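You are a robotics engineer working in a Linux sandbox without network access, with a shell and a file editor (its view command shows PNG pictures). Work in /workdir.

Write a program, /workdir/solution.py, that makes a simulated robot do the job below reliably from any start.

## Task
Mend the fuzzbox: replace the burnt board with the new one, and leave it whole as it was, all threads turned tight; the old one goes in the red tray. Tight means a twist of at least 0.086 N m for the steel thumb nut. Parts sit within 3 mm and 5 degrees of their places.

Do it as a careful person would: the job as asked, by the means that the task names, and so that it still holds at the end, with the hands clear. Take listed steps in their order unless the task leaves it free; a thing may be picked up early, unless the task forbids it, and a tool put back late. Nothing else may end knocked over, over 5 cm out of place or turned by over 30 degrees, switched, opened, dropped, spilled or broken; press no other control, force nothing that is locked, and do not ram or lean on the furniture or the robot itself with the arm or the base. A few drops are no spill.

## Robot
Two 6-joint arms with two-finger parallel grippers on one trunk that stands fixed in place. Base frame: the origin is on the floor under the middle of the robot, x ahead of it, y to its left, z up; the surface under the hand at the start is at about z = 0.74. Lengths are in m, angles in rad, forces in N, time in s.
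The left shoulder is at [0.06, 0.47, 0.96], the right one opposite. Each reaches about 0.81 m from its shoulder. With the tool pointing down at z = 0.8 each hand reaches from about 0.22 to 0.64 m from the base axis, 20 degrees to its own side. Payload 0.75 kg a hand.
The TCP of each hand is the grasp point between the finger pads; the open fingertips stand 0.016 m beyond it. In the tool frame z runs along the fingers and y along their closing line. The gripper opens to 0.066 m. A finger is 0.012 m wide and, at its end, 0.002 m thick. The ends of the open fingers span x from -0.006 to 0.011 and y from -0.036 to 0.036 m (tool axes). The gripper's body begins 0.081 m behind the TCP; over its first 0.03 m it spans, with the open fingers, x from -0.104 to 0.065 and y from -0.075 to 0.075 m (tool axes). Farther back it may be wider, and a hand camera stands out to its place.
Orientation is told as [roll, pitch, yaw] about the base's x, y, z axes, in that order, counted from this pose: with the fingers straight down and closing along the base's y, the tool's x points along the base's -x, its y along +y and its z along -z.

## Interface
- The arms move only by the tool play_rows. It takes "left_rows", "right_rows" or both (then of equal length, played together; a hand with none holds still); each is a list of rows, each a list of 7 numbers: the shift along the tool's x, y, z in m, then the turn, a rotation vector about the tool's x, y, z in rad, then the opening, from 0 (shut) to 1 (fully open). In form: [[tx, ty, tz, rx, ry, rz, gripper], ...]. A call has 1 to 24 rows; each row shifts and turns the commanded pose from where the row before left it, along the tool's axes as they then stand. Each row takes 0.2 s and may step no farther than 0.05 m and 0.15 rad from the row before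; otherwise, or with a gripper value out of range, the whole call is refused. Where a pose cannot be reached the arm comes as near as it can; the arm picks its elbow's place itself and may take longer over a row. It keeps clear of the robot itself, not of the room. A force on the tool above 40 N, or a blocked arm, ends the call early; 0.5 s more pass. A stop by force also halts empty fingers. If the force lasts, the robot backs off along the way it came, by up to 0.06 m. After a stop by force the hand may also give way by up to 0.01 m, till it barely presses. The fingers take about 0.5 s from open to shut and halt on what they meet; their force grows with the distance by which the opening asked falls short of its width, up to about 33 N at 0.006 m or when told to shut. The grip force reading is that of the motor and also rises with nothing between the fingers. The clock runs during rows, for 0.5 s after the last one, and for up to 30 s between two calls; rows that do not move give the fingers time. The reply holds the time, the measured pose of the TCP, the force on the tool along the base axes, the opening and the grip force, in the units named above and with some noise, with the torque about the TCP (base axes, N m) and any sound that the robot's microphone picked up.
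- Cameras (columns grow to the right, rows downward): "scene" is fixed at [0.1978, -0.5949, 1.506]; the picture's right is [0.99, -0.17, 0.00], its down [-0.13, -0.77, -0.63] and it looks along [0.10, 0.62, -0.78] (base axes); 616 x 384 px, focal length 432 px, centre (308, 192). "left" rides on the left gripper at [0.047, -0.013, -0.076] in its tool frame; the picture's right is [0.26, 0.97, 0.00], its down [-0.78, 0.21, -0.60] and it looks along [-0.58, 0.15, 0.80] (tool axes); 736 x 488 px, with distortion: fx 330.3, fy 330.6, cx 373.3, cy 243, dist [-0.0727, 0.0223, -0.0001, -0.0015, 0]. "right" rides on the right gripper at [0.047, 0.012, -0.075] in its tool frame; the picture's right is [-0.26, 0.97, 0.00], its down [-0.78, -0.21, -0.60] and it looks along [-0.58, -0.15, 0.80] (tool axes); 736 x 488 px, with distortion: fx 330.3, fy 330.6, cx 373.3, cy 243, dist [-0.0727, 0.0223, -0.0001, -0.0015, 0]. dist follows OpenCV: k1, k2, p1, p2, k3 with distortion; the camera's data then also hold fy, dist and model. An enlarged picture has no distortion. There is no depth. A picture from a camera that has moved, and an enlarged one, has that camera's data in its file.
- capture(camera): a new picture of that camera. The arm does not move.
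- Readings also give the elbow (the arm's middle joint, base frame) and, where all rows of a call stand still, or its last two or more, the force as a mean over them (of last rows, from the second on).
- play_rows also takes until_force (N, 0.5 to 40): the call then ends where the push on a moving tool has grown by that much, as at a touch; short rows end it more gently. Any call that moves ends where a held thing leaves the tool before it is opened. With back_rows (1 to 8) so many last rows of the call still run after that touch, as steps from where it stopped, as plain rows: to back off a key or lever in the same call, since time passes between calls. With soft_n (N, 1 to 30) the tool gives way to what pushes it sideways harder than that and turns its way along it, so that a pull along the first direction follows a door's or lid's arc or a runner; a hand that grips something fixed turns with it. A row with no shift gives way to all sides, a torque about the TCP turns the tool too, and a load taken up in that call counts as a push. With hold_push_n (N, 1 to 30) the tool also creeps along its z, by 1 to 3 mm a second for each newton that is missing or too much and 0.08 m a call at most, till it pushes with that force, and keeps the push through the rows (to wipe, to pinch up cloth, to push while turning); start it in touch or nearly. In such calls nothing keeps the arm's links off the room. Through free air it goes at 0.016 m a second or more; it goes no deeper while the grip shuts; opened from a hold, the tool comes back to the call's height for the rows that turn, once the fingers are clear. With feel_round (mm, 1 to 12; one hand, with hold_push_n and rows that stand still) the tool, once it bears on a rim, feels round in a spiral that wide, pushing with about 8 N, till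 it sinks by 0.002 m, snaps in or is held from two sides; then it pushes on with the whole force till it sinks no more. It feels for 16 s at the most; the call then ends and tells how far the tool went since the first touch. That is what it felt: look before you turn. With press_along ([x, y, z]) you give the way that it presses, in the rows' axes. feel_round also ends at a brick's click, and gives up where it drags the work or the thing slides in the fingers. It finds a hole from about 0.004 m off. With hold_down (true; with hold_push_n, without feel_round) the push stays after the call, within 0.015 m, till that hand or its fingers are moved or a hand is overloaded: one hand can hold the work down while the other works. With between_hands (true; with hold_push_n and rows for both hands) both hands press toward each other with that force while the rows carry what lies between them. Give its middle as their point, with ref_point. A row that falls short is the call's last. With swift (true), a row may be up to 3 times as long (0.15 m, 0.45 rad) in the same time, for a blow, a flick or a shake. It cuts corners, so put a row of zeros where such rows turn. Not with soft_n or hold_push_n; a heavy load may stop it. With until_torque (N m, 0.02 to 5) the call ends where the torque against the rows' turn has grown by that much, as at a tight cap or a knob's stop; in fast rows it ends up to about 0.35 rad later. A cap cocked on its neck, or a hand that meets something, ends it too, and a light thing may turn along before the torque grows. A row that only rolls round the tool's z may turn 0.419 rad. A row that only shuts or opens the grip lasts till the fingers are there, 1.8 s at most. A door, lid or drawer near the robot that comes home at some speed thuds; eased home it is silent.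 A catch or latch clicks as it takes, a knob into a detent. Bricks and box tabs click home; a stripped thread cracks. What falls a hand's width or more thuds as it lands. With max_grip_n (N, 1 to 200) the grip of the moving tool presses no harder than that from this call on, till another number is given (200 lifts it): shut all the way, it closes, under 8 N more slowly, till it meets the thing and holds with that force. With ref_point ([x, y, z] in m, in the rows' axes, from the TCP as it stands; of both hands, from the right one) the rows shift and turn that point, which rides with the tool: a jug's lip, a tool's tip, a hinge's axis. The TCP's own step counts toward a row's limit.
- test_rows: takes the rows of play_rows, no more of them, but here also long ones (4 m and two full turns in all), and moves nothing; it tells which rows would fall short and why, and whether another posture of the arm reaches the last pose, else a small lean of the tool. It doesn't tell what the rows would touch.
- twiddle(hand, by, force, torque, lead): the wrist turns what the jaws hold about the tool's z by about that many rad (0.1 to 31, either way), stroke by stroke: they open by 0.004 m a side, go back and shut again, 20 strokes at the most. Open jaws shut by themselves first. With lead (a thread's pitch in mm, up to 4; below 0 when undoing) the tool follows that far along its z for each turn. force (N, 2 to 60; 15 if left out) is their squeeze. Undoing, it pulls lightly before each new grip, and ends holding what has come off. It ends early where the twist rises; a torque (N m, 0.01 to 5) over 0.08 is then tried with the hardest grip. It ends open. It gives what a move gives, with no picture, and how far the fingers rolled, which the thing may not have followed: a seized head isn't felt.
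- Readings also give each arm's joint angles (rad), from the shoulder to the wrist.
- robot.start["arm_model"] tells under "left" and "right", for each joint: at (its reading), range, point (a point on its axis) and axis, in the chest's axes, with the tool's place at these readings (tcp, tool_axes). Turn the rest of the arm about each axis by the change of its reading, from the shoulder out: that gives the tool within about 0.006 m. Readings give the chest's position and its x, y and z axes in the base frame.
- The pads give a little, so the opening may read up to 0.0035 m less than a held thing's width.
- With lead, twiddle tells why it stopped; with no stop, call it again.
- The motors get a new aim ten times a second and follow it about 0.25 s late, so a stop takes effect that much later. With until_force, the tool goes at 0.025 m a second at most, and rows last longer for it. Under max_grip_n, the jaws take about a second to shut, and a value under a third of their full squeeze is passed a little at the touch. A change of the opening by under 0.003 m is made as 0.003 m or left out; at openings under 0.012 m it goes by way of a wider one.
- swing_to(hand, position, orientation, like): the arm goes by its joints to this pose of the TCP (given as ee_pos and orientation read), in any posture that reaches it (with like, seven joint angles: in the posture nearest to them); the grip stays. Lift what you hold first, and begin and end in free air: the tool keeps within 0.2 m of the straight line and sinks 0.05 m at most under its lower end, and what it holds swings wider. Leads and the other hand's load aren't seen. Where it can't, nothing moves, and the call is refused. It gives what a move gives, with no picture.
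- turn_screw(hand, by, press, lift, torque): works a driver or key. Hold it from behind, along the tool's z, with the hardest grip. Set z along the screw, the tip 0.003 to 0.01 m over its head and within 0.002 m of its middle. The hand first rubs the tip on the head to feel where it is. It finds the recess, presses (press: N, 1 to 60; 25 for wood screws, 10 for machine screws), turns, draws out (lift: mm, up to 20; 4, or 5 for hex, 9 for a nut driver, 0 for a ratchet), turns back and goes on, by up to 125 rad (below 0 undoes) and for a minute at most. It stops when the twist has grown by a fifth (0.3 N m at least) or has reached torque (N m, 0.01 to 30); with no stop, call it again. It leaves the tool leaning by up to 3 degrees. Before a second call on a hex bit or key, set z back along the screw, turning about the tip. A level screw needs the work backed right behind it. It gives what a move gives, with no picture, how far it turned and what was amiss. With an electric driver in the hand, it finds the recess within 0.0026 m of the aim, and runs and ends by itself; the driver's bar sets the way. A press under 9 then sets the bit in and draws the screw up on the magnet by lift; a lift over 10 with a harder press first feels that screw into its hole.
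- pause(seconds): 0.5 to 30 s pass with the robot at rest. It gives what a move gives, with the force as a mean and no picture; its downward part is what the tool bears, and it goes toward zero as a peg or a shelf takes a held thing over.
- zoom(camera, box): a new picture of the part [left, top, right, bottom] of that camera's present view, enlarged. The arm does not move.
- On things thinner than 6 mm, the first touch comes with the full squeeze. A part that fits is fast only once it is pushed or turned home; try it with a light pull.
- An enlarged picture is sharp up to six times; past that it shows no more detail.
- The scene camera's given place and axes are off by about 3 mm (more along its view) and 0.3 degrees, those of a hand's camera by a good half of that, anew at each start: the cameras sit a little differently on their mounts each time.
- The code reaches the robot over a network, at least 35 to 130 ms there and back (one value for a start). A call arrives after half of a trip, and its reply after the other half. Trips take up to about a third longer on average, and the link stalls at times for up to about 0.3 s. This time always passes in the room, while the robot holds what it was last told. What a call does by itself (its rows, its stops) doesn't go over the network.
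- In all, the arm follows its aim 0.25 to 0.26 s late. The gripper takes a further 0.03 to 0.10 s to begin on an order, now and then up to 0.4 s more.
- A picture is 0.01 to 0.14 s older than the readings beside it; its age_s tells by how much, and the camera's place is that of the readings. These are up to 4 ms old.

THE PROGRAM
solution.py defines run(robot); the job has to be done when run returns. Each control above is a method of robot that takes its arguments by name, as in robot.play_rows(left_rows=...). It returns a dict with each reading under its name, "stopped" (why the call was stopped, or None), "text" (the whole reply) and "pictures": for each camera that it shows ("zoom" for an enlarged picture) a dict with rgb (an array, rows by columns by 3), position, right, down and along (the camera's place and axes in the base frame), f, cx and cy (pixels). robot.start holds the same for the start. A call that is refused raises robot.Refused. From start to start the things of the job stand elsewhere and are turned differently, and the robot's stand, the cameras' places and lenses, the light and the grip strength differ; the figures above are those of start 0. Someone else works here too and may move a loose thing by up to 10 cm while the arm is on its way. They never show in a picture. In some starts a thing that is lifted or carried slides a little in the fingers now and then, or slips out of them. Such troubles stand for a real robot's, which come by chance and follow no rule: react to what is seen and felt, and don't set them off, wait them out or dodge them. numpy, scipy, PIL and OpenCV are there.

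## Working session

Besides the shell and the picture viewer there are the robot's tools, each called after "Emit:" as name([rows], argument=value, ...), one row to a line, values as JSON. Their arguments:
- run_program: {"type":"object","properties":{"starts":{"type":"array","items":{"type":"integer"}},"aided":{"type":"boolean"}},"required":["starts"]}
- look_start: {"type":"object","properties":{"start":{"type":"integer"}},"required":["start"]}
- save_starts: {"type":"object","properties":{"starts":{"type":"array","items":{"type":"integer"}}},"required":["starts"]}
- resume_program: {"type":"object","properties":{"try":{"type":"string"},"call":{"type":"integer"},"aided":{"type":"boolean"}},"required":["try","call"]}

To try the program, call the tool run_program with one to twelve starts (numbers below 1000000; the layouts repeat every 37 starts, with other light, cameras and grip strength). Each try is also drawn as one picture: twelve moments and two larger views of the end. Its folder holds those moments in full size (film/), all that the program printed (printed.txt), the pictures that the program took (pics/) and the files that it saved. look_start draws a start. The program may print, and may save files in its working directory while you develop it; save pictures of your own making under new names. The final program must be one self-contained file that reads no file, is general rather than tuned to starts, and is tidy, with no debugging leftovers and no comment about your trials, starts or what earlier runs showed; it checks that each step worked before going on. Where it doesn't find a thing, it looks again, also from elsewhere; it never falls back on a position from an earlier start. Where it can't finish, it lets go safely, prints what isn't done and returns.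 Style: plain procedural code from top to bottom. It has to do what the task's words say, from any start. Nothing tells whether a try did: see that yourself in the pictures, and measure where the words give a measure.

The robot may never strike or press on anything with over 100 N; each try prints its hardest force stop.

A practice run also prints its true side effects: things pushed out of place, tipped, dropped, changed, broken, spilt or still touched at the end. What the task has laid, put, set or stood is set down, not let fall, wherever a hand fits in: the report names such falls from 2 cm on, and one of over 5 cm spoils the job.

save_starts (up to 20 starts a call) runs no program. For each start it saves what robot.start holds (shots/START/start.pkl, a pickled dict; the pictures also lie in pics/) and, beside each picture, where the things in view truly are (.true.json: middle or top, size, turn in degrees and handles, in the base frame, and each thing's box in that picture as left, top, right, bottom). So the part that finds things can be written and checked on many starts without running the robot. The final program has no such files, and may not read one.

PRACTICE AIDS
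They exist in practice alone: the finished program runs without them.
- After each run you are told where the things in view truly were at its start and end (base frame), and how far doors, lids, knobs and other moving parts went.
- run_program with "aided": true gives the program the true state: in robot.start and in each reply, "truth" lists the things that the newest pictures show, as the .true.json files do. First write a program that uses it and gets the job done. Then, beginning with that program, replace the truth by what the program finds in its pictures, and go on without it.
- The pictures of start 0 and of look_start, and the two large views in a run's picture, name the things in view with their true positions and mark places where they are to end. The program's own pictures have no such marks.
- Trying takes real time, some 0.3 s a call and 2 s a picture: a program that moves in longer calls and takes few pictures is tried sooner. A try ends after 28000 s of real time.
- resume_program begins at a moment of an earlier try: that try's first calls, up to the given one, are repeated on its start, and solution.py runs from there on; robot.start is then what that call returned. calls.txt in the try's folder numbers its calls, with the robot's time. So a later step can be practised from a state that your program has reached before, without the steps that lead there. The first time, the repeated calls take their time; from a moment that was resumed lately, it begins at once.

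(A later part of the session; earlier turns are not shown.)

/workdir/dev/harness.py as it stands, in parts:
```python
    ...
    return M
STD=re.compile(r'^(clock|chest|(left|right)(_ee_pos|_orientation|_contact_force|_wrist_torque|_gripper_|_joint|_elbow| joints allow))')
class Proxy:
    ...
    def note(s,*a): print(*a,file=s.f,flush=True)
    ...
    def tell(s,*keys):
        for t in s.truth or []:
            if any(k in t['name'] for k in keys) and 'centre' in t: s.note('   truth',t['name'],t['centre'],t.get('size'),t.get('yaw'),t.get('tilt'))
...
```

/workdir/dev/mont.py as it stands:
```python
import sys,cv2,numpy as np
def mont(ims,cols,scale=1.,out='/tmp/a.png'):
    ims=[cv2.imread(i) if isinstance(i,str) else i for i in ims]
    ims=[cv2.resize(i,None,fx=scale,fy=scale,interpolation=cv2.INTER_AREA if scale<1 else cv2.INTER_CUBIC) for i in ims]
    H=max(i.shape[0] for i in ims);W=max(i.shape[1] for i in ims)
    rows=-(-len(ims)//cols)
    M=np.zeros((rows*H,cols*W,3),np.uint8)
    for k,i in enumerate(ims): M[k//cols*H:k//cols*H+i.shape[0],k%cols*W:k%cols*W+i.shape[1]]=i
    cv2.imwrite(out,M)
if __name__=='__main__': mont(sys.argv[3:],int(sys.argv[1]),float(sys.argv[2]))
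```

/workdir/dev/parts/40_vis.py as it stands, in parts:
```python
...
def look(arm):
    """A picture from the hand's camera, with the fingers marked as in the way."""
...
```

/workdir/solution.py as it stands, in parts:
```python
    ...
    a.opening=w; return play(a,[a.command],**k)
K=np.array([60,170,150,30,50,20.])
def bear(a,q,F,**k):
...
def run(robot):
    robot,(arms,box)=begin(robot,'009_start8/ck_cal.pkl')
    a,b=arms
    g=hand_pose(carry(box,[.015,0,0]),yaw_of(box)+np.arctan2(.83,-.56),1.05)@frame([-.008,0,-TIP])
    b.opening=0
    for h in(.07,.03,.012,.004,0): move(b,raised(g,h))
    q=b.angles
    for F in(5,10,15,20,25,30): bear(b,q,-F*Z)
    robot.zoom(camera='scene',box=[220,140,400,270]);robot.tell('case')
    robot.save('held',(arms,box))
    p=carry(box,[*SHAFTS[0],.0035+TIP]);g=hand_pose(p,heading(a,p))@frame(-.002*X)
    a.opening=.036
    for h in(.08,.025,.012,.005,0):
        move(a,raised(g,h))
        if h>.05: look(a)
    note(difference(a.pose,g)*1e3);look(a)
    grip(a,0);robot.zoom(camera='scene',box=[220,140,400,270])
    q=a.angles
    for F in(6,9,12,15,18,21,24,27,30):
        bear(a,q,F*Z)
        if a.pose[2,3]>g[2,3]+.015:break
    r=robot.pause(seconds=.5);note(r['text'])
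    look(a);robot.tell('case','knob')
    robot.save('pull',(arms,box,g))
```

Emit:
resume_program(try="009_start8", call=34, aided=true)

```text
start 8: the program ran to its end; ended at 103 s after 31 calls; force stops 2, the hardest at 49 N; side effects: fuzz cover is still touched; fuzz knob0 is still touched; picture: runs/011_start8/film.png
truly, at the start (base frame, m): fuzzbox case middle [0.41, 0.042, 0.769], turned -94.0 degrees; fuzzbox cover middle [0.41, 0.042, 0.793], turned -94.0 degrees; new board middle [0.49, 0.33, 0.756], turned -61.0 degrees; steel thumb nut middle [0.4, 0.1, 0.789], turned -94.0 degrees; steel thumb nut middle [0.391, -0.014, 0.789], turned -94.0 degrees; cream pedal knob middle [0.449, 0.063, 0.793], turned -94.0 degrees; cream pedal knob middle [0.446, 0.015, 0.793], turned -94.0 degrees; red tray top [0.503, -0.265, 0.744], turned -81.0 degrees; blue spares tray middle [0.49, 0.33, 0.746], turned -61.0 degrees; red tray middle [0.503, -0.265, 0.752], turned -81.0 degrees; fuzzbox leaflet middle [0.721, 0.031, 0.873], turned -99.0 degrees
truly, at the end (base frame, m): fuzzbox case middle [0.42, 0.036, 0.778], turned -100.0 degrees; fuzzbox cover middle [0.415, 0.037, 0.802], turned -100.0 degrees; new board middle [0.49, 0.33, 0.756], turned -61.0 degrees; steel thumb nut middle [0.412, 0.096, 0.796], turned -100.0 degrees; steel thumb nut middle [0.392, -0.017, 0.796], turned -97.0 degrees; cream pedal knob middle [0.456, 0.055, 0.809], turned -92.0 degrees; cream pedal knob middle [0.448, 0.007, 0.809], turned -100.0 degrees; red tray top [0.503, -0.265, 0.744], turned -81.0 degrees; fuzzbox leaflet middle [0.721, 0.031, 0.873], turned -99.0 degrees; blue spares tray middle [0.49, 0.33, 0.746], turned -61.0 degrees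; red tray middle [0.503, -0.265, 0.752], turned -81.0 degrees; red patch lead middle [0.742, 0.38, 0.748]
```

```bash
cd /workdir; R=$(ls -d runs/* | tail -1); cat $R/log.txt | grep -vE '^(left|chest|right_[eojw])' | cut -c1-220; python3 dev/mont.py 3 .85 $(ls $R/pics/*.png | tail -5)
```

```text
35 67s run r [404.1  14.4 857.2] F [-2 -7  4] Tz 0.09 w 0.0/26
36 68s run r [405.7  17.6 829.1] F [-3 -8  4] Tz 0.11 w 0.0/26
37 70s run r [406.1  17.4 811.2] F [-3 -8  4] Tz 0.07 w 0.0/26
38 71s run r [404.8  17.3 802.3] F [-4 -7  5] Tz 0.09 w 0.0/26
39 72s run r [405.   18.1 802.2] F [-4 -6  7] Tz 0.05 w 0.0/26
40 73s bear r [405.1  18.2 802.1] F [1 2 8] Tz 0.0 w 0.0/26 left_mean force: [1.13, -0.97, -0.68] right_mean force: [0.68, 1.32, 7.71]
  e [  0.  17.  13.   6. -12.  -0.] tau [-0.12  4.53  2.82  0.59 -0.82  0.1 ] moved [ 0.1  0.1 -0.1  2.4  3.  -2.9]
41 75s bear r [404.9  18.3 801.9] F [ 4  1 12] Tz -0.03 w 0.0/26 left_mean force: [1.48, -0.98, -0.51] right_mean force: [2.3, 2.61, 13.93]
  e [  1.  36.  23.  16. -18.   5.] tau [ 0.25  8.49  5.52  1.17 -1.82  0.19] moved [-0.1  0.2 -0.3 -0.9  5.7  1.3]
42 76s bear r [404.9  18.4 801.9] F [ 2  2 22] Tz -0.1 w 0.0/26 left_mean force: [1.34, -1.02, -0.74] right_mean force: [2.52, 2.3, 20.88]
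  e [  1.  53.  35.  26. -30.   6.] tau [ 0.54 12.28  7.52  1.58 -2.72  0.35] moved [-0.1  0.3 -0.3 -0.4  7.2  1. ]
43 78s bear r [404.8  18.5 801.7] F [ 2  2 30] Tz -0.17 w 0.0/25 left_mean force: [1.08, -0.83, -0.55] right_mean force: [1.76, 2.41, 29.75]
  e [  1.  70.  47.  35. -41.  14.] tau [ 0.2  17.24 10.18  2.16 -3.71  0.48] moved [-0.2  0.4 -0.5 -5.9  5.3  4.6]
44 79s bear r [404.6  18.5 801.4] F [ 2  2 37] Tz -0.11 w 0.0/26 left_mean force: [1.49, -0.71, -0.31] right_mean force: [2.77, 2.0, 36.66]
  e [  1.  88.  58.  45. -52.  15.] tau [ 0.77 21.11 12.31  2.68 -4.69  0.7 ] moved [-0.4  0.4 -0.8 -6.6  7.1  5.5]
45 80s bear r [402.9  19.9 801.1] F [-1 -2 -1] Tz 0.05 w 0.0/0 stops so far: 1, the hardest at 49 N stopped in row 3 (right hand): the force on the tool passed its limit at 49 N (the readings are from after the stop); th
  e [ -1. 105.  70.  54. -59.  20.] tau [ 0.14 -0.78 -0.89 -0.22  0.17 -0.05] moved [-2.1  1.8 -1.1 -9.   9.6 12.2]
46 zoom scene
   truth fuzzbox case [0.409, 0.042, 0.769] [0.151, 0.12, 0.058] -94.0 0
CHECKPOINT held 46
47 84s run l [449.2  61.2 867.5] F [-12  11  -1] Tz 0.04 w 36.0/0 stops so far: 1, the hardest at 49 N
48 capture left
49 86s run l [450.7  56.5 825.2] F [ 3 -2  2] Tz 0.04 w 36.0/0 stops so far: 1, the hardest at 49 N
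50 87s run l [449.5  57.6 814.1] F [ 1 -2  2] Tz -0.07 w 36.0/0 stops so far: 1, the hardest at 49 N
51 88s run l [446.7  59.2 801. ] F [-9 11  0] Tz -0.05 w 36.0/0 stops so far: 1, the hardest at 49 N
52 89s run l [450.3  56.2 802.5] F [-8  8  2] Tz 0.11 w 36.0/0 stops so far: 1, the hardest at 49 N
[ 0.4474 -1.7249  1.9358 -2.4171 -1.8444 -0.0634]
53 capture left
54 90s grip l [450.9  55.5 802.5] F [-5  3  2] Tz 0.11 w 18.3/33 left_mean force: [-5.43, 4.37, 2.2] right_mean force: [-0.03, -1.07, 0.14] stops so far: 1, the hardest at 49 N
55 zoom scene
56 92s bear l [451.   55.1 802.9] F [-3  2 -8] Tz -0.01 w 18.3/33 left_mean force: [-1.88, 1.43, -8.27] right_mean force: [-0.19, -0.95, 0.26] stops so far: 1, the hardest at 49 N
  e [ -0. -19. -12.  -1.   0.  -0.] tau [-0.23 -5.03 -3.04  0.06 -0.46  0.01] moved [ 0.1 -0.4  0.4 -1.6 -1.  -0. ]
57 93s bear l [451.7  54.  804.5] F [ -3   2 -11] Tz 0.05 w 18.3/34 left_mean force: [-3.97, 3.13, -11.66] right_mean force: [-0.8, -0.7, 0.86] stops so far: 1, the hardest at 49 N
  e [ -1. -29. -13.  -1.  -0.   1.] tau [-0.37 -7.4  -4.82 -0.03 -1.04 -0.04] moved [ 0.8 -1.5  2.  -5.3 -3.9 -1.6]
58 94s bear l [451.7  53.  805.6] F [ -3   1 -13] Tz 0.01 w 18.3/33 left_mean force: [-2.34, 1.38, -13.66] right_mean force: [-0.46, -0.66, 1.74] stops so far: 1, the hardest at 49 N
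  e [ -3. -39. -16.   2.  -1.  -0.] tau [-0.42 -8.13 -4.69 -0.04 -0.53 -0.01] moved [ 0.8 -2.5  3.1 -4.9 -7.9 -3. ]
59 96s bear l [452.4  51.2 807.5] F [  1  -2 -15] Tz 0.03 w 18.6/33 left_mean force: [-0.19, -1.45, -16.11] right_mean force: [-0.72, -0.89, 1.81] stops so far: 1, the hardest at 49 N
  e [ -4. -48. -17.   0.   0.   4.] tau [-0.62 -9.02 -4.44  0.09  0.13 -0.02] moved [  1.5  -4.3   4.9 -11.  -12.1  -8.5]
60 97s bear l [453.4  50.1 808.2] F [  6  -8 -19] Tz -0.06 w 18.6/32 left_mean force: [5.81, -7.52, -18.52] right_mean force: [-0.56, -0.51, 1.94] stops so far: 1, the hardest at 49 N
  e [ -4. -57. -22.   1.   5.   4.] tau [-0.58 -9.17 -2.81  0.07  1.75  0.07] moved [  2.5  -5.4   5.6 -15.9 -17.1  -8.4]
61 98s bear l [455.5  48.7 809.7] F [ 15 -17 -20] Tz -0.12 w 18.6/33 left_mean force: [13.17, -15.28, -20.05] right_mean force: [-0.8, -0.55, 2.15] stops so far: 1, the hardest at 49 N
  e [ -4. -67. -24.   4.  11.   3.] tau [-0.62 -8.49 -0.32  0.08  3.83  0.13] moved [  4.6  -6.7   7.1 -21.5 -27.   -8.4]
62 100s bear l [457.8  47.5 811.7] F [ 2 -2 -2] Tz -0.06 w 18.6/33 left_mean force: [15.44, -17.17, -22.09] right_mean force: [-0.48, -1.24, 2.03] stops so far: 2, the hardest at 49 N stopped in row 4 (left hand): the fo
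  e [ -3. -76. -25.   6.  15.   4.] tau [-0.37 -9.43 -0.3  -0.    4.25  0.07] moved [  6.9  -7.9   9.  -27.4 -35.7  -9. ]
63 102s bear l [457.7  47.5 819.4] F [ 13 -13 -25] Tz 0.07 w 18.9/33 left_mean force: [12.15, -13.3, -25.33] right_mean force: [-1.41, -1.97, 3.07] stops so far: 2, the hardest at 49 N
  e [ -4. -84.  -9.   7. -17.  -7.] tau [ -0.09 -11.87  -2.51   0.58   3.55  -0.03] moved [  6.8  -7.9  16.7 -20.9 -31.4   0.6]
64 103s run r pause seconds=0.5 [405.1  22.8 809.2] F [-2 -1  2] Tz -0.04 w 0.0/0 left_mean force: [12.62, -13.9, -24.71] right_mean force: [-1.24, -1.71, 2.77] stops so far: 2, the hardest at 49 N
clock: 103.3
right_contact_force: [-1.9, -1.3, 2.3]
right_mean force: [-1.24, -1.71, 2.77]
right_gripper_width: 0.0
right_gripper_force: 0.0
stops so far: 2, the hardest at 49 N
65 capture left
   truth fuzzbox case [0.42, 0.036, 0.778] [0.151, 0.12, 0.058] -100.0 11
   truth cream pedal knob [0.456, 0.055, 0.809] [0.02, 0.02, 0.016] -92.0 10
   truth cream pedal knob [0.448, 0.007, 0.809] [0.02, 0.02, 0.016] -100.0 11
CHECKPOINT pull 65
```

View /tmp/a.png

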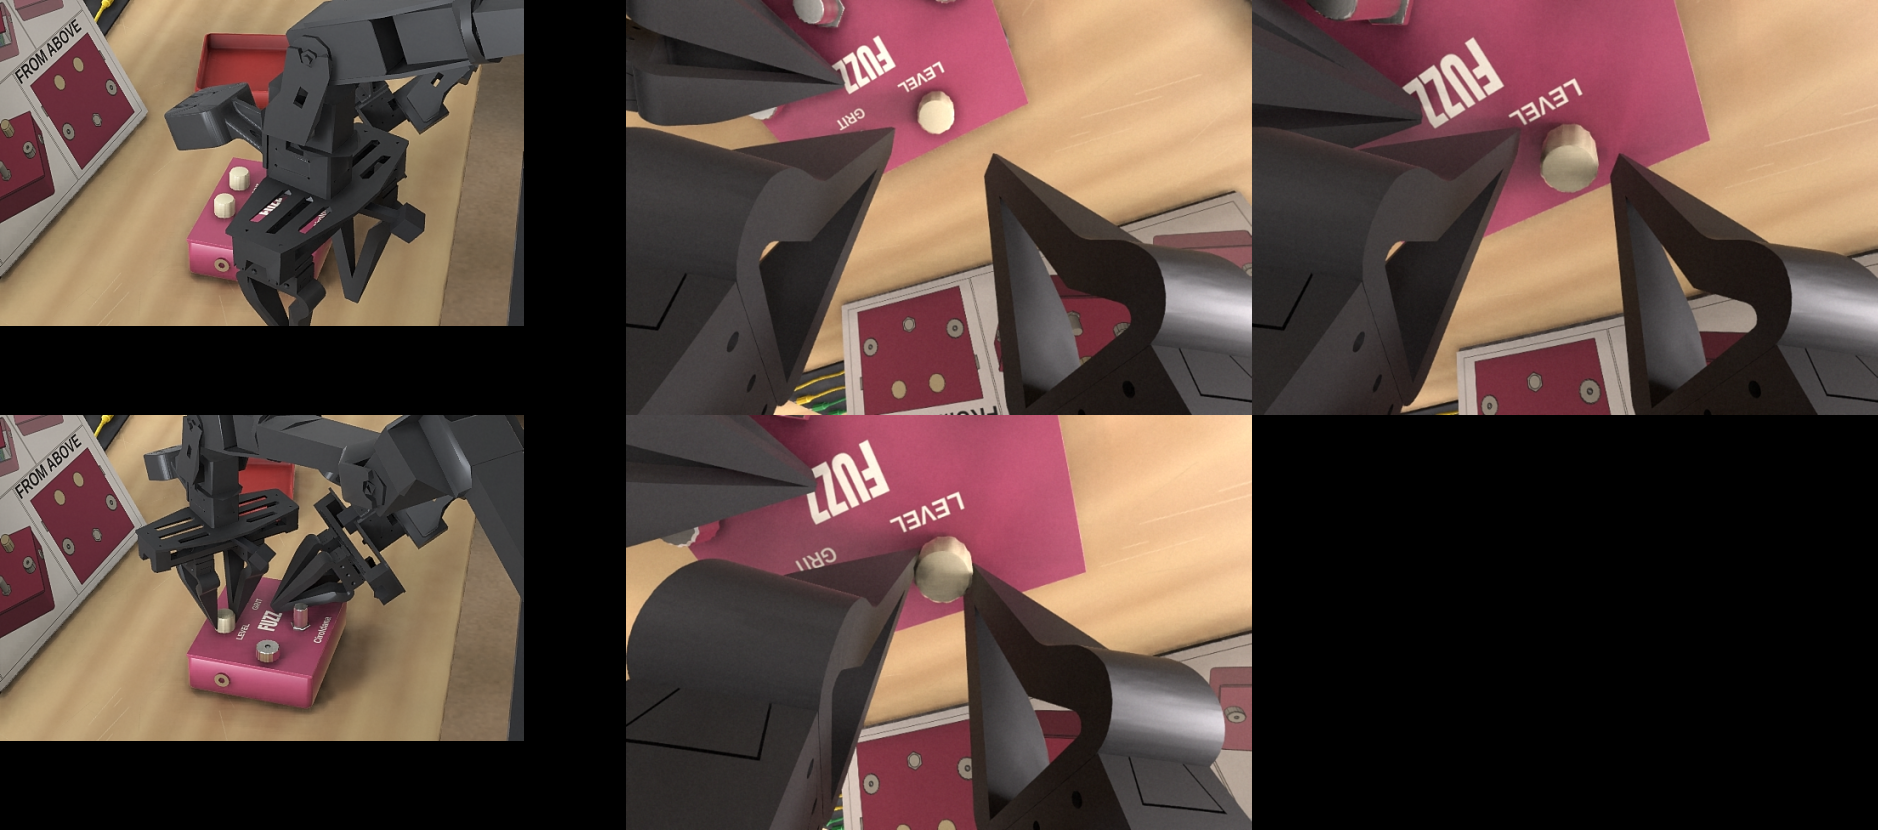

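```bash
cd /workdir; grep -o 'stopped in.*' runs/011_start8/log.txt; python3 - <<'E'
s=open('/workdir/dev/harness.py').read()
s=s.replace("^(clock|chest|(left|right)(_ee_pos|","^(clock|chest|stops so far|(left|right)(_ee_pos|_mean|")
open('/workdir/dev/harness.py','w').write(s)
s=open('/workdir/solution.py').read()
s=s.replace("[60,170,150,30,50,20.]","[80,245,215,58,92,40.]").replace("[.015,0,0]","[.005,.008,0]").replace(",1.05)",",1.1)").replace("(5,10,15,20,25,30)","(15,31)").replace("(6,9,12,15,18,21,24,27,30)","(8,12,16,20,23,26,29,32,35)").replace("    r=robot.pause(seconds=.5);note(r['text'])\n","")
s=s.replace("robot.zoom(camera='scene',box=[220,140,400,270]);robot.tell('case')","").replace("        if h>.05: look(a)\n","").replace(";look(a)\n","\n").replace("    look(a);robot.tell","    robot.zoom(camera='scene',box=[220,140,400,270]);look(a);robot.tell")
open('/workdir/solution.py','w').write(s)
E
```

```text
stopped in row 3 (right hand): the force on the tool passed its limit at 49 N (the readings are from after the stop); the commanded pose is now the measured one STOP
stopped in row 4 (left hand): the force on the tool passed its limit at 40 N (the readings are from after the stop); the commanded pose is now the measured one STOP
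```

Emit:
resume_program(try="009_start8", call=34, aided=true)

```text
start 8: the program ran to its end; ended at 95 s after 23 calls; force stops 0; side effects: fuzz cover is still touched; fuzz knob0 is still touched; picture: runs/012_start8/film.png
truly, at the start (base frame, m): fuzzbox case middle [0.41, 0.042, 0.769], turned -94.0 degrees; fuzzbox cover middle [0.41, 0.042, 0.793], turned -94.0 degrees; new board middle [0.49, 0.33, 0.756], turned -61.0 degrees; steel thumb nut middle [0.4, 0.1, 0.789], turned -94.0 degrees; steel thumb nut middle [0.391, -0.014, 0.789], turned -94.0 degrees; cream pedal knob middle [0.449, 0.063, 0.793], turned -94.0 degrees; cream pedal knob middle [0.446, 0.015, 0.793], turned -94.0 degrees; red tray top [0.503, -0.265, 0.744], turned -81.0 degrees; blue spares tray middle [0.49, 0.33, 0.746], turned -61.0 degrees; red tray middle [0.503, -0.265, 0.752], turned -81.0 degrees; fuzzbox leaflet middle [0.721, 0.031, 0.873], turned -99.0 degrees
truly, at the end (base frame, m): fuzzbox case middle [0.41, 0.042, 0.769], turned -94.0 degrees; fuzzbox cover middle [0.41, 0.042, 0.793], turned -94.0 degrees; new board middle [0.49, 0.33, 0.756], turned -61.0 degrees; steel thumb nut middle [0.4, 0.1, 0.789], turned -94.0 degrees; steel thumb nut middle [0.391, -0.014, 0.789], turned -94.0 degrees; cream pedal knob middle [0.461, 0.051, 0.833], turned -94.0 degrees; cream pedal knob middle [0.446, 0.015, 0.793], turned -94.0 degrees; fuzzbox leaflet middle [0.721, 0.031, 0.873], turned -99.0 degrees; blue spares tray middle [0.49, 0.33, 0.746], turned -61.0 degrees; red tray middle [0.503, -0.265, 0.752], turned -81.0 degrees; red patch lead middle [0.742, 0.38, 0.748]
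```

```bash
cd /workdir; R=$(ls -d runs/* | tail -1); cat $R/log.txt | grep -v ' run ' | cut -c1-320; python3 dev/mont.py 3 .85 $(ls $R/pics/*.png | tail -3)
```

```text
40 74s bear r [413.3  27.4 800.6] F [ 0  1 15] Tz -0.13 w 0.0/26
  e [ -0.  36.  24.  21. -21.  -3.] tau [-0.18  8.81  5.28  1.06 -2.09 -0.02] moved [-0.2  0.5 -0.2  0.8 -0.4  1.9]
41 76s bear r [413.1  27.1 800.4] F [ 2  0 30] Tz 0.04 w 0.0/26
  e [ -0.  76.  49.  34. -43.   3.] tau [ 0.22 17.81 10.25  2.15 -4.2   0.06] moved [-0.4  0.2 -0.4 -1.9  1.5  1.6]
CHECKPOINT held 41
[ 0.5267  0.3795 -0.6432  0.9485  4.2012 -0.3145]
47 84s grip l [450.1  57.9 800. ] F [-11  11   3] Tz -0.08 w 18.3/33
48 zoom scene
49 86s bear l [450.   57.9 800.2] F [ -3   2 -10] Tz -0.04 w 18.3/32
  e [ -0. -19. -10.   0.  -2.  -6.] tau [ 0.01 -5.62 -3.33 -0.12 -0.4   0.04] moved [-0.1  0.   0.2  0.9  0.2  5.3]
50 88s bear l [449.9  57.9 800.2] F [ -1   0 -13] Tz 0.06 w 18.3/33
  e [ -0. -28. -16.   0.  -2.  -6.] tau [ 0.06 -8.14 -4.76 -0.11 -0.65 -0.06] moved [-0.2  0.   0.2  1.   0.3  5.3]
51 89s bear l [450.2  57.5 805.9] F [-4  4 -7] Tz -0.05 w 18.3/33 heard: pop
  e [ -2. -30. -14.   3. -15.  -6.] tau [-0.23 -4.87 -3.65 -0.07 -1.11  0.05] moved [ 0.1 -0.4  5.9  2.2 -2.3  3.3]
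52 90s bear l [450.3  57.4 807.3] F [  1  -2 -10] Tz 0.04 w 18.3/33
  e [ -1. -38. -17.   3. -18.  -6.] tau [-0.11 -5.17 -2.29 -0.04  0.36 -0.04] moved [ 0.2 -0.5  7.3  2.1 -2.4  3.2]
53 92s bear l [450.3  57.4 808.9] F [  2  -2 -11] Tz -0.02 w 18.3/33
  e [ -1. -43. -20.   3. -22.  -6.] tau [-0.29 -5.73 -2.33 -0.08  0.53  0.02] moved [ 0.2 -0.5  8.9  2.1 -2.4  3.2]
54 93s bear l [450.7  57.3 810.6] F [  8  -8 -10] Tz -0.03 w 18.3/33
  e [ -1. -48. -22.   2. -24.  -5.] tau [-0.24 -5.34 -1.21 -0.11  1.22  0.03] moved [ 0.6 -0.6 10.6  0.8 -3.4  3.3]
55 94s bear l [461.1  45.8 840.3] F [-1  0 -4] Tz 0.05 w 18.3/33
  e [ -1. -13.  -9.   2.   1.  -6.] tau [-0.04 -2.53 -1.4  -0.   -0.14 -0.04] moved [ 10.9 -12.   39.9 -61.1 -61.1   3.3]
56 zoom scene
57 capture left
   truth fuzzbox case [0.41, 0.042, 0.769] [0.151, 0.12, 0.058] -94.0 0
   truth cream pedal knob [0.461, 0.051, 0.833] [0.02, 0.02, 0.016] -94.0 4
   truth cream pedal knob [0.446, 0.015, 0.793] [0.02, 0.02, 0.016] -94.0 0
CHECKPOINT pull 57
```

View /tmp/a.png

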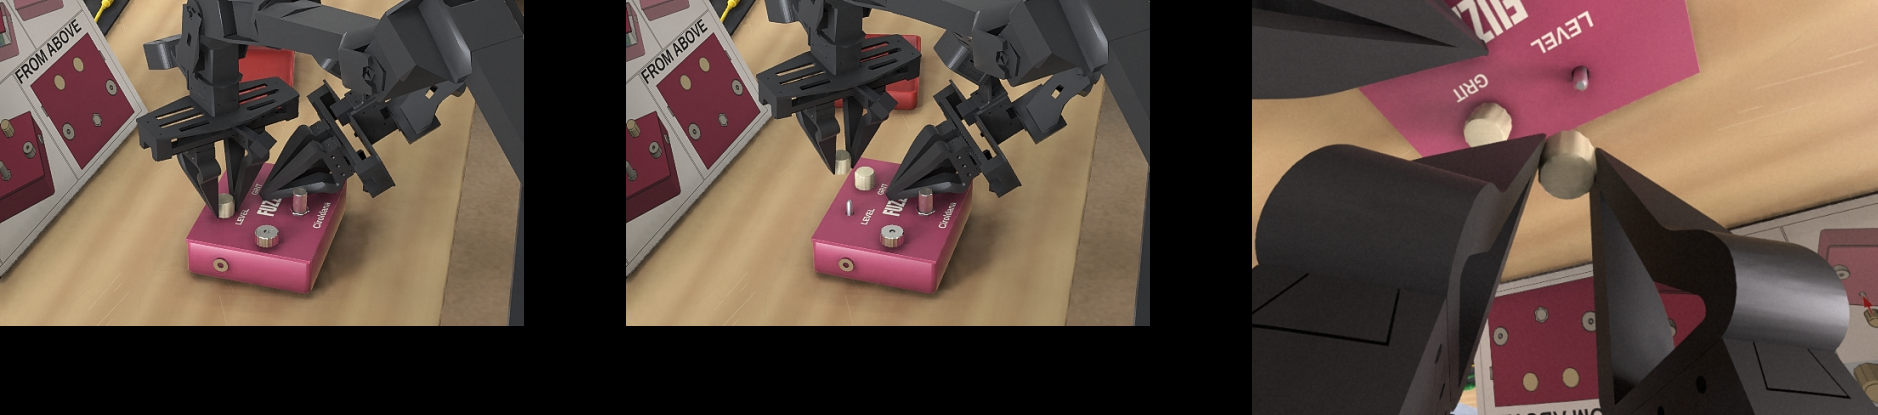

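```bash
cd /workdir; ls; ls dev dev/parts runs; cat dev/parts/10_head.py dev/parts/20_shapes.py
```

```text
dev
pics
runs
shots
solution.py
start0
dev:
__pycache__
an1.py
an2.py
an3.py
an4.py
an5.py
ba.py
base0.py
dbg.py
eng.py
fing.py
harness.py
hdr.py
kin.py
mont.py
parts
tru.py
vis0.py

dev/parts:
10_head.py
20_shapes.py
30_arm.py
40_vis.py
50_find.py

runs:
003_start8
004_start8
005_start8
006_start8
007_start0
007_start23
007_start35
007_start9
008_start8
009_start8
010_start8
011_start8
012_start8
"""Mend the fuzzbox: take it apart, swap the board and put it together again.

Poses are 4 x 4 matrices in the base frame. A thing's shape is a list of convex
solids, whose outlines are fitted to the edges in the hand cameras' pictures.
"""
from types import SimpleNamespace

import cv2
import numpy as np
from numpy.linalg import inv, norm
from scipy.optimize import least_squares
from scipy.spatial.transform import Rotation

X, Y, Z = np.eye(3)
DOWN = np.diag([-1.0, 1.0, -1.0])  # tool axes with the fingers straight down
JOINTS = [0, 1, 3, 4, 5, 6]
STICTION = np.array([0.0045, 0.013, 0.007, 0.002, 0.003, 0.005])  # rad that a joint trails its command
REACH = 0.594  # shoulder to wrist, short of a stretched elbow
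WRIST = 0.2  # wrist to TCP
TIP = 0.016  # TCP to fingertips
SPAN = 0.066  # full opening
TABLE = 0.74
DECK = TABLE + 0.043  # top face of the cover on the closed box
TRAVEL = 0.88  # height of the TCP between places


# ---------------------------------------------------------------- geometry

def turn(vector):
    return cv2.Rodrigues(np.asarray(vector, float))[0]


def turn_vector(matrix):
    return Rotation.from_matrix(matrix[:3, :3]).as_rotvec()


def frame(place=(0, 0, 0), axes=None):
    pose = np.eye(4)
    pose[:3, 3] = place
    if axes is not None:
        pose[:3, :3] = axes
    return pose


def level(place, yaw=0.0):
    return frame(place, turn(yaw * Z))


def yaw_of(pose):
    return np.arctan2(pose[1, 0], pose[0, 0])


def carry(pose, points):
    return np.asarray(points, float) @ pose[:3, :3].T + pose[:3, 3]


def difference(pose, other):
    """Shift and turn vector that lead from other to pose."""
    return np.r_[pose[:3, 3] - other[:3, 3], turn_vector(pose @ inv(other))]


def nudge(pose, change):
    return frame(pose[:3, 3] + change[:3], turn(change[3:]) @ pose[:3, :3])


def raised(pose, height):
    return frame(height * Z) @ pose


def prism(plan, *heights):
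    return np.array([[x, y, z] for z in heights for x, y in plan])


def circle(radius, x=0.0, y=0.0):
    return [(x + radius * np.cos(a), y + radius * np.sin(a)) for a in np.arange(32) * np.pi / 16]


def oblong(length, width, radius=0.0, x=0.0, y=0.0):
    arc = np.linspace(0, np.pi / 2, 4 if radius else 1)
    return [(x + i * (length / 2 - radius * (1 - np.cos(a))), y + j * (width / 2 - radius * (1 - np.sin(a))))
            for i in (-1, 1) for j in (-1, 1) for a in arc]


def require(condition, trouble):
    if not condition:
        raise RuntimeError(trouble)


# ---------------------------------------------------------------- shapes

# How the logarithms of red, green and blue step up across an outline, going in.
CUES = {"pink": (1, -2, 1), "unpink": (-1, 2, -1), "yellow": (1.5, 0, -1.5), "blue": (-1.5, 0, 1.5),
        "red": (1.5, -1.5, 0), "dark": (-0.4, -0.4, -0.4), "any": (0, 0, 0)}

# The box's frame lies in the middle of the cover's top face, y toward the knobs.
STUDS = [(-0.057, -0.014), (0.057, -0.014)]
SHAFTS = [(-0.024, 0.038), (0.024, 0.038)]
SWITCH = (0.0, -0.030)

COVER = [(prism(circle(0.0063, *SWITCH), 0.023), "unpink"),
         (prism(circle(0.009, *SWITCH), 0, 0.023), None),
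         (np.vstack([prism(oblong(0.145, 0.12), 0), prism(oblong(0.143, 0.118), -0.04)]), "pink", "top")]
NUT = [(prism(circle(0.0106), 0.0125), "unpink"), (prism(circle(0.011), 0, 0.013), None)]
KNOB = [(prism(circle(0.0097), 0.0006, 0.0147), "unpink")]


def shifted(shape, place):
    return [(solid + place, *rest) for solid, *rest in shape]


WHOLE_BOX = (sum((shifted(NUT, (*at, 0)) for at in STUDS), [])
             + sum((shifted(KNOB, (*at, 0.002)) for at in SHAFTS), []) + COVER)

# One finger with a margin, as two solids; y counts from its pad.
FINGER = [np.array([(0.009, -0.001, 0.019), (-0.0035, -0.001, 0.019), (0.009, 0.003, 0.019), (-0.014, -0.001, -0.06),
                    (0.025, -0.001, -0.06), (0.025, 0.036, -0.06), (-0.014, 0.036, -0.06)]),
          np.array([(0.021, 0.014, -0.028), (0.021, 0.03, -0.028), (0.028, 0.05, -0.045), (-0.02, 0.03, -0.03),
                    (-0.02, 0.05, -0.06), (0.028, 0.0, -0.06), (0.028, 0.05, -0.06)])]
```

```bash
cd /workdir; cat dev/parts/30_arm.py dev/parts/40_vis.py
```

```text
# ---------------------------------------------------------------- arms

def new_arm(robot, name):
    """Everything known of one arm. fix holds what calibration finds: offsets of
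    the six joints, a shift of the base, and a shift and turn of the camera."""
    model, chest = robot.start["arm_model"][name], np.array(robot.start["chest position"])
    axes = np.array(model["axis"])[JOINTS]
    arm = SimpleNamespace(
        robot=robot, name=name, side=1 if name == "left" else -1, zero=np.array(model["at"])[JOINTS],
        points=np.array(model["point"])[JOINTS] + chest, axes=axes / norm(axes, axis=1)[:, None],
        tool=frame(model["tcp"] + chest, Rotation.from_matrix(np.transpose(model["tool_axes"])).as_matrix()),
        fix=np.zeros(15), lead=np.zeros(6), sag=np.array([0, -0.014, -0.008, 0, 0, 0]), opening=SPAN)
    arm.mount = inv(read_pose(arm, robot.start)) @ camera_pose(robot.start["pictures"][name])
    take_readings(arm, robot.start)
    guess_command(arm)
    return arm


def read_pose(arm, reply):
    axes = Rotation.from_euler("xyz", reply[arm.name + "_orientation"]).as_matrix() @ DOWN
    return frame(reply[arm.name + "_ee_pos"], axes)


def camera_pose(picture):
    axes = np.transpose([picture[key] for key in ("right", "down", "along")])
    return frame(picture["position"], Rotation.from_matrix(axes).as_matrix())


def chain(arm, angles):
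    """The tool's pose as the robot reckons it at these joint angles, and its Jacobian."""
    pose, points, axes = np.eye(4), [], []
    for point, axis, angle in zip(arm.points, arm.axes, angles - arm.zero):
        points.append(carry(pose, point))
        axes.append(pose[:3, :3] @ axis)
        spin = turn(axis * angle)
        pose = pose @ frame(point - spin @ point, spin)
    pose = pose @ arm.tool
    return pose, np.hstack([np.cross(axes, pose[:3, 3] - points), axes]).T


def true_pose(arm, angles, fix):
    return frame(fix[6:9]) @ chain(arm, angles + fix[:6])[0]


def true_camera(arm, angles, fix):
    return true_pose(arm, angles, fix) @ nudge(arm.mount, fix[9:])


def angles_at(arm, reading, rough):
    """Joint angles near the rough ones that agree with a pose as it was read."""
    pose, rates = chain(arm, rough)
    weight = np.array([20, 20, 20, 2, 2, 2])
    rates = rates * weight[:, None]
    return rough + np.linalg.solve(rates.T @ rates + np.eye(6), rates.T @ (difference(reading, pose) * weight))


def angles_for(arm, goal, angles):
    """Joint angles that truly put the tool at goal, or as near as the elbow allows."""
    for _ in range(25):
        pose, rates = chain(arm, angles + arm.fix[:6])
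        weight = np.array([1, 1, 1, 0.05, 0.05, 0.05])
        miss, rates = difference(goal, frame(arm.fix[6:9]) @ pose) * weight, rates * weight[:, None]
        step = np.linalg.lstsq(rates, miss, rcond=None)[0]
        if angles[2] + step[2] < 0.42:
            bend, column = 0.42 - angles[2], rates[:, 2].copy()
            rates[:, 2] = 0
            step = np.linalg.lstsq(rates, miss - bend * column, rcond=None)[0]
            step[2] = bend
        angles = angles + step * 0.3 / max(0.3, np.abs(step).max())
        if np.abs(step).max() < 1e-4:
            break
    return angles


def take_readings(arm, reply):
    arm.angles = angles_at(arm, read_pose(arm, reply), np.array(reply[arm.name + "_joint angles"])[JOINTS])
    arm.pose = true_pose(arm, arm.angles, arm.fix)
    arm.width = reply[arm.name + "_gripper_width"]
    arm.force = np.array(reply[arm.name + "_contact_force"])


def guess_command(arm):
    """After the robot has moved by its own account, its command lies about here."""
    arm.command = chain(arm, arm.angles + arm.sag + arm.lead)[0]


def play(arm, commands, **options):
    rows = []
    for command in commands:
        step = inv(arm.command) @ command
        rows.append([*map(float, step[:3, 3]), *map(float, turn_vector(step)), float(arm.opening / SPAN)])
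        arm.command = command
    for first in range(0, len(rows), 24):
        reply = arm.robot.play_rows(**{arm.name + "_rows": rows[first:first + 24]}, **options)
        take_readings(arm, reply)
        if reply["stopped"]:
            guess_command(arm)
            break
    return reply


def move(arm, *goals, stride=0.03, free=True, **options):
    """Go through the goals in straight lines. Each joint's command runs ahead by its
    friction; in free air, what is missed at the end corrects the following moves."""
    pose, angles, commands = arm.pose, arm.angles, []
    for goal in goals:
        way = difference(goal, pose)
        count = int(max(norm(way[:3]) / stride, norm(way[3:]) / 0.1)) + 1
        shares = list(np.arange(1, count + 1) / count)
        if goal is goals[-1] and norm(way[:3]) > 0.008 * count:
            shares[-1:] = [1 - 0.4 / count, 1 - 0.12 / count, 1]
        for share in shares:
            following = angles_for(arm, nudge(pose, way * share), angles)
            arm.lead = np.clip(arm.lead + 2.5 * (following - angles), -STICTION, STICTION)
            angles = following
            commands.append(chain(arm, angles + arm.lead + arm.sag)[0])
        pose = goal
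    reply = play(arm, commands, **options)
    if free and not reply["stopped"]:
        arm.sag = arm.sag + angles - arm.angles
    return reply


def heading(arm, place):
    """The yaw that points from the shoulder to this place."""
    away = place[:2] - arm.points[1][:2]
    return np.arctan2(away[1], away[0])


def stretch(arm, pose):
    return norm(carry(pose, -WRIST * Z) - arm.points[1] - arm.fix[6:9])


def hand_pose(place, yaw, lean=0.0):
    """Fingers down, the camera looking along yaw, the fingertips leant that way."""
    return frame(place, turn(yaw * Z) @ turn(-lean * Y) @ DOWN)


def rest(arm):
    above = raised(arm.pose, max(0.0, TRAVEL - arm.pose[2, 3]))
    move(arm, above, hand_pose([0.3, 0.38 * arm.side, 0.95], -0.4 * arm.side))


# ---------------------------------------------------------------- pictures

def make_view(picture, pose):
    lens = np.array([[picture["f"], 0, picture["cx"]], [0, picture.get("fy", picture["f"]), picture["cy"]], [0, 0, 1]])
    rgb = np.asarray(picture["rgb"], np.float32)
    if "dist" in picture:
        rgb = cv2.undistort(rgb, lens, np.asarray(picture["dist"], float))
    return {"rgb": cv2.GaussianBlur(rgb, (0, 0), 0.8), "lens": lens, "pose": pose,
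            "free": np.ones(rgb.shape[:2], np.uint8)}


def blank_out(view, points):
    ring = cv2.convexHull(np.clip(project(view, points), -3e4, 3e4).round().astype(np.int32))
    cv2.fillConvexPoly(view["free"], ring, 0)


def look(arm):
    """A picture from the hand's camera, with the fingers marked as in the way."""
    picture = arm.robot.capture(camera=arm.name)["pictures"][arm.name]
    arm.angles = angles_at(arm, camera_pose(picture) @ inv(arm.mount), arm.angles)
    arm.pose = true_pose(arm, arm.angles, arm.fix)
    view = make_view(picture, true_camera(arm, arm.angles, arm.fix))
    for solid in FINGER:
        for side in (1, -1):
            blank_out(view, carry(arm.pose, (solid + arm.width / 2 * Y) * [1, side, 1]))
    return view


def project(view, points):
    rays = carry(inv(view["pose"]), points) @ view["lens"].T
    return rays[..., :2] / np.maximum(rays[..., 2:], 0.005)

def sample(image, pixels):
    grid = np.clip(pixels, -9, 9999).astype(np.float32).reshape(len(pixels), -1, 2)
    return cv2.remap(image, grid, None, cv2.INTER_LINEAR).reshape(pixels.shape[:-1] + image.shape[2:])

def contrast(inner, outer, cues):
    step = np.log((inner + 12) / (outer + 12))
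    signed = (step * cues).sum(-1)
    plain = 2 * np.abs(step.mean(-1)) + 3 * np.linalg.norm(step - step.mean(-1, keepdims=True), axis=-1)
    return np.where(cues.any(-1), signed, plain)

def outline(view, shape, pose, gap=5.0):
    """shape: list of (points, cue), those in front first."""
    free = view["free"].copy()
    points, normals, cues, parts = [], [], [], []
    for k,(solid, cue, *top) in enumerate(shape):
        pixels = project(view, carry(pose, solid))
        ring = cv2.convexHull(pixels.astype(np.float32), returnPoints=False)[:, 0]
        if cue:
            after = np.roll(ring, -1)
            sides = pixels[after] - pixels[ring]
            lengths = np.linalg.norm(sides, axis=1)
            spans = np.minimum(lengths, 500)
            ends = np.cumsum(spans)
            marks = np.linspace(0, ends[-1], max(24, int(ends[-1] / gap)), endpoint=False) + 0.01
            side = np.minimum(np.searchsorted(ends, marks), len(ring) - 1)
            share = ((ends[side] - marks) / spans[side])[:, None]
            spots = solid[ring[side]] * share + solid[after[side]] * (1 - share)
            outward = sides[side, ::-1] * [1, -1] / lengths[side, None]
            near = project(view, carry(pose, spots))[:, None] + outward[:, None] * np.array([[-3], [0], [3]])
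            seen = sample(free, near).all(1)
            if top:
                seen &= spots[:, 2] > solid[:, 2].max() - 1e-5
            points.append(spots[seen]); normals.append(outward[seen])
            cues.append(np.tile(CUES.get(cue, (0, 0, 0)), (seen.sum(), 1))); parts.append(np.full(seen.sum(),k))
        cv2.fillConvexPoly(free, np.clip(pixels[ring], -3e4, 3e4).round().astype(np.int32), 0)
    return np.vstack(points), np.vstack(normals), np.vstack(cues), np.concatenate(parts)

def find_edges(view, pixels, normals, cues, reach):
    steps = np.arange(-reach - 2, reach + 2.1, 0.5)
    spots = pixels[:, None] + normals[:, None] * steps[:, None]
    along = normals[:, None, ::-1] * [1.5, -1.5]
    colours = sum(sample(view["rgb"], spots + k * along) for k in (-1, 0, 1)) / 3
    free = sample(view["free"], spots + along * 2) & sample(view["free"], spots - along * 2)
    strength = contrast(colours[:, :-8], colours[:, 8:], cues[:, None]) * free[:, :-8] * free[:, 8:]
    slope = np.linalg.norm(colours[:, 6:-2] - colours[:, 2:-6], axis=-1)
    peak = (slope[:, 1:-1] >= slope[:, :-2]) & (slope[:, 1:-1] > slope[:, 2:])
    offsets = steps[5:-5]
    merit = peak * np.tanh(strength[:, 1:-1] / 0.6) * np.exp(-0.7 * (offsets / reach) ** 2)
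    best, rows = merit.argmax(1), np.arange(len(pixels))
    a, b, c = (slope[rows, best + k] for k in range(3))
    shift = offsets[best] + np.clip(0.25 * (c - a) / np.maximum(2 * b - a - c, 1e-6), -0.25, 0.25)
    return shift, np.clip((merit[rows, best] - 0.12) / 0.3, 0, 1)

def fit(view, shape, guess, slack, pivot=None, start=None, reaches=(12, 8, 5, 3, 3)):
    """slack: 6 standard deviations (shift, turn about pivot)."""
    pivot = guess[:3, 3] if pivot is None else pivot
    pose = guess if start is None else start
    stiff = np.diag(1 / np.square(slack))
    for reach in reaches:
        points, normals, cues, parts = outline(view, shape, pose)
        if len(points) < 10:
            return pose, 0.0, None
        pixels = project(view, carry(pose, points))
        shift, trust = find_edges(view, pixels, normals, cues, reach)
        found = pixels + normals * shift[:, None]
        for scale in (0.5, 0.3, 0.2):
            moved = pose @ inv(guess)
            centre = carry(moved, pivot)
            placed = carry(pose, points)
            pixels = project(view, placed)
            miss = ((found - pixels) * normals).sum(1)
            pull = np.stack([((project(view, placed + 1e-5 * a) - pixels) * normals).sum(1) / 1e-5 for a in (X, Y, Z)], 1)
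            rates = np.hstack([pull, np.cross(placed - centre, pull)])
            weight = trust / (1 + (miss / (reach * scale)) ** 2) ** 2 / (reach / 3) ** 2
            info = rates.T @ (rates * weight[:, None]) + stiff
            step = np.linalg.solve(info, rates.T @ (weight * miss) - stiff @ np.r_[centre - pivot, turn_vector(moved[:3, :3])])
            pose = frame(centre + step[:3], turn(step[3:])) @ frame(-centre) @ pose
    support = np.sum(trust * (np.abs(miss) < 1.2)) / (len(miss) + 5)
    return pose, support, dict(found=found, miss=miss, trust=trust, parts=parts, points=points, normals=normals, sd=np.sqrt(np.diag(inv(info))), pull=pull)

def sweep(view, shape, guess, span, step, yaws=(0.0,), count=1):
    ticks = np.arange(-span, span + step / 2, step)
    shifts = np.stack(np.meshgrid(ticks, ticks, [0.0], indexing="ij"), -1).reshape(-1, 3)
    margin = max(2.0, 0.8 * step * view["lens"][0, 0] / np.linalg.norm(guess[:3, 3] - view["pose"][:3, 3]))
    centre = project(view, guess[:3, 3])
    whole = dict(view, free=np.ones((1500, 1500), np.uint8), lens=view["lens"].copy())
    whole["lens"][:2, 2] += 750 - centre
    hits = []
    for yaw in yaws:
        pose = guess @ frame(axes=turn(yaw * Z))
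        points, normals, cues, _ = outline(whole, shape, pose)
        keep = slice(None, None, 1 + len(points) // 100)
        pixels = project(view, carry(pose, points[keep])[:, None] + shifts)
        inner, outer = pixels - margin * normals[keep, None], pixels + margin * normals[keep, None]
        free = sample(view["free"], inner) & sample(view["free"], outer)
        gain = np.tanh(contrast(sample(view["rgb"], inner), sample(view["rgb"], outer), cues[keep, None]) / 0.5)
        score = ((gain * free).sum(0) / (0.7 * free.sum(0) + 0.3 * len(free))).astype(np.float32)
        tops = np.flatnonzero(score == cv2.dilate(score.reshape(len(ticks), -1), np.ones((5, 5))).ravel())
        hits += [(score[k], frame(shifts[k]) @ pose) for k in tops[np.argsort(-score[tops])[:count]]]
    return sorted(hits, key=lambda hit: -hit[0])[:count]
```

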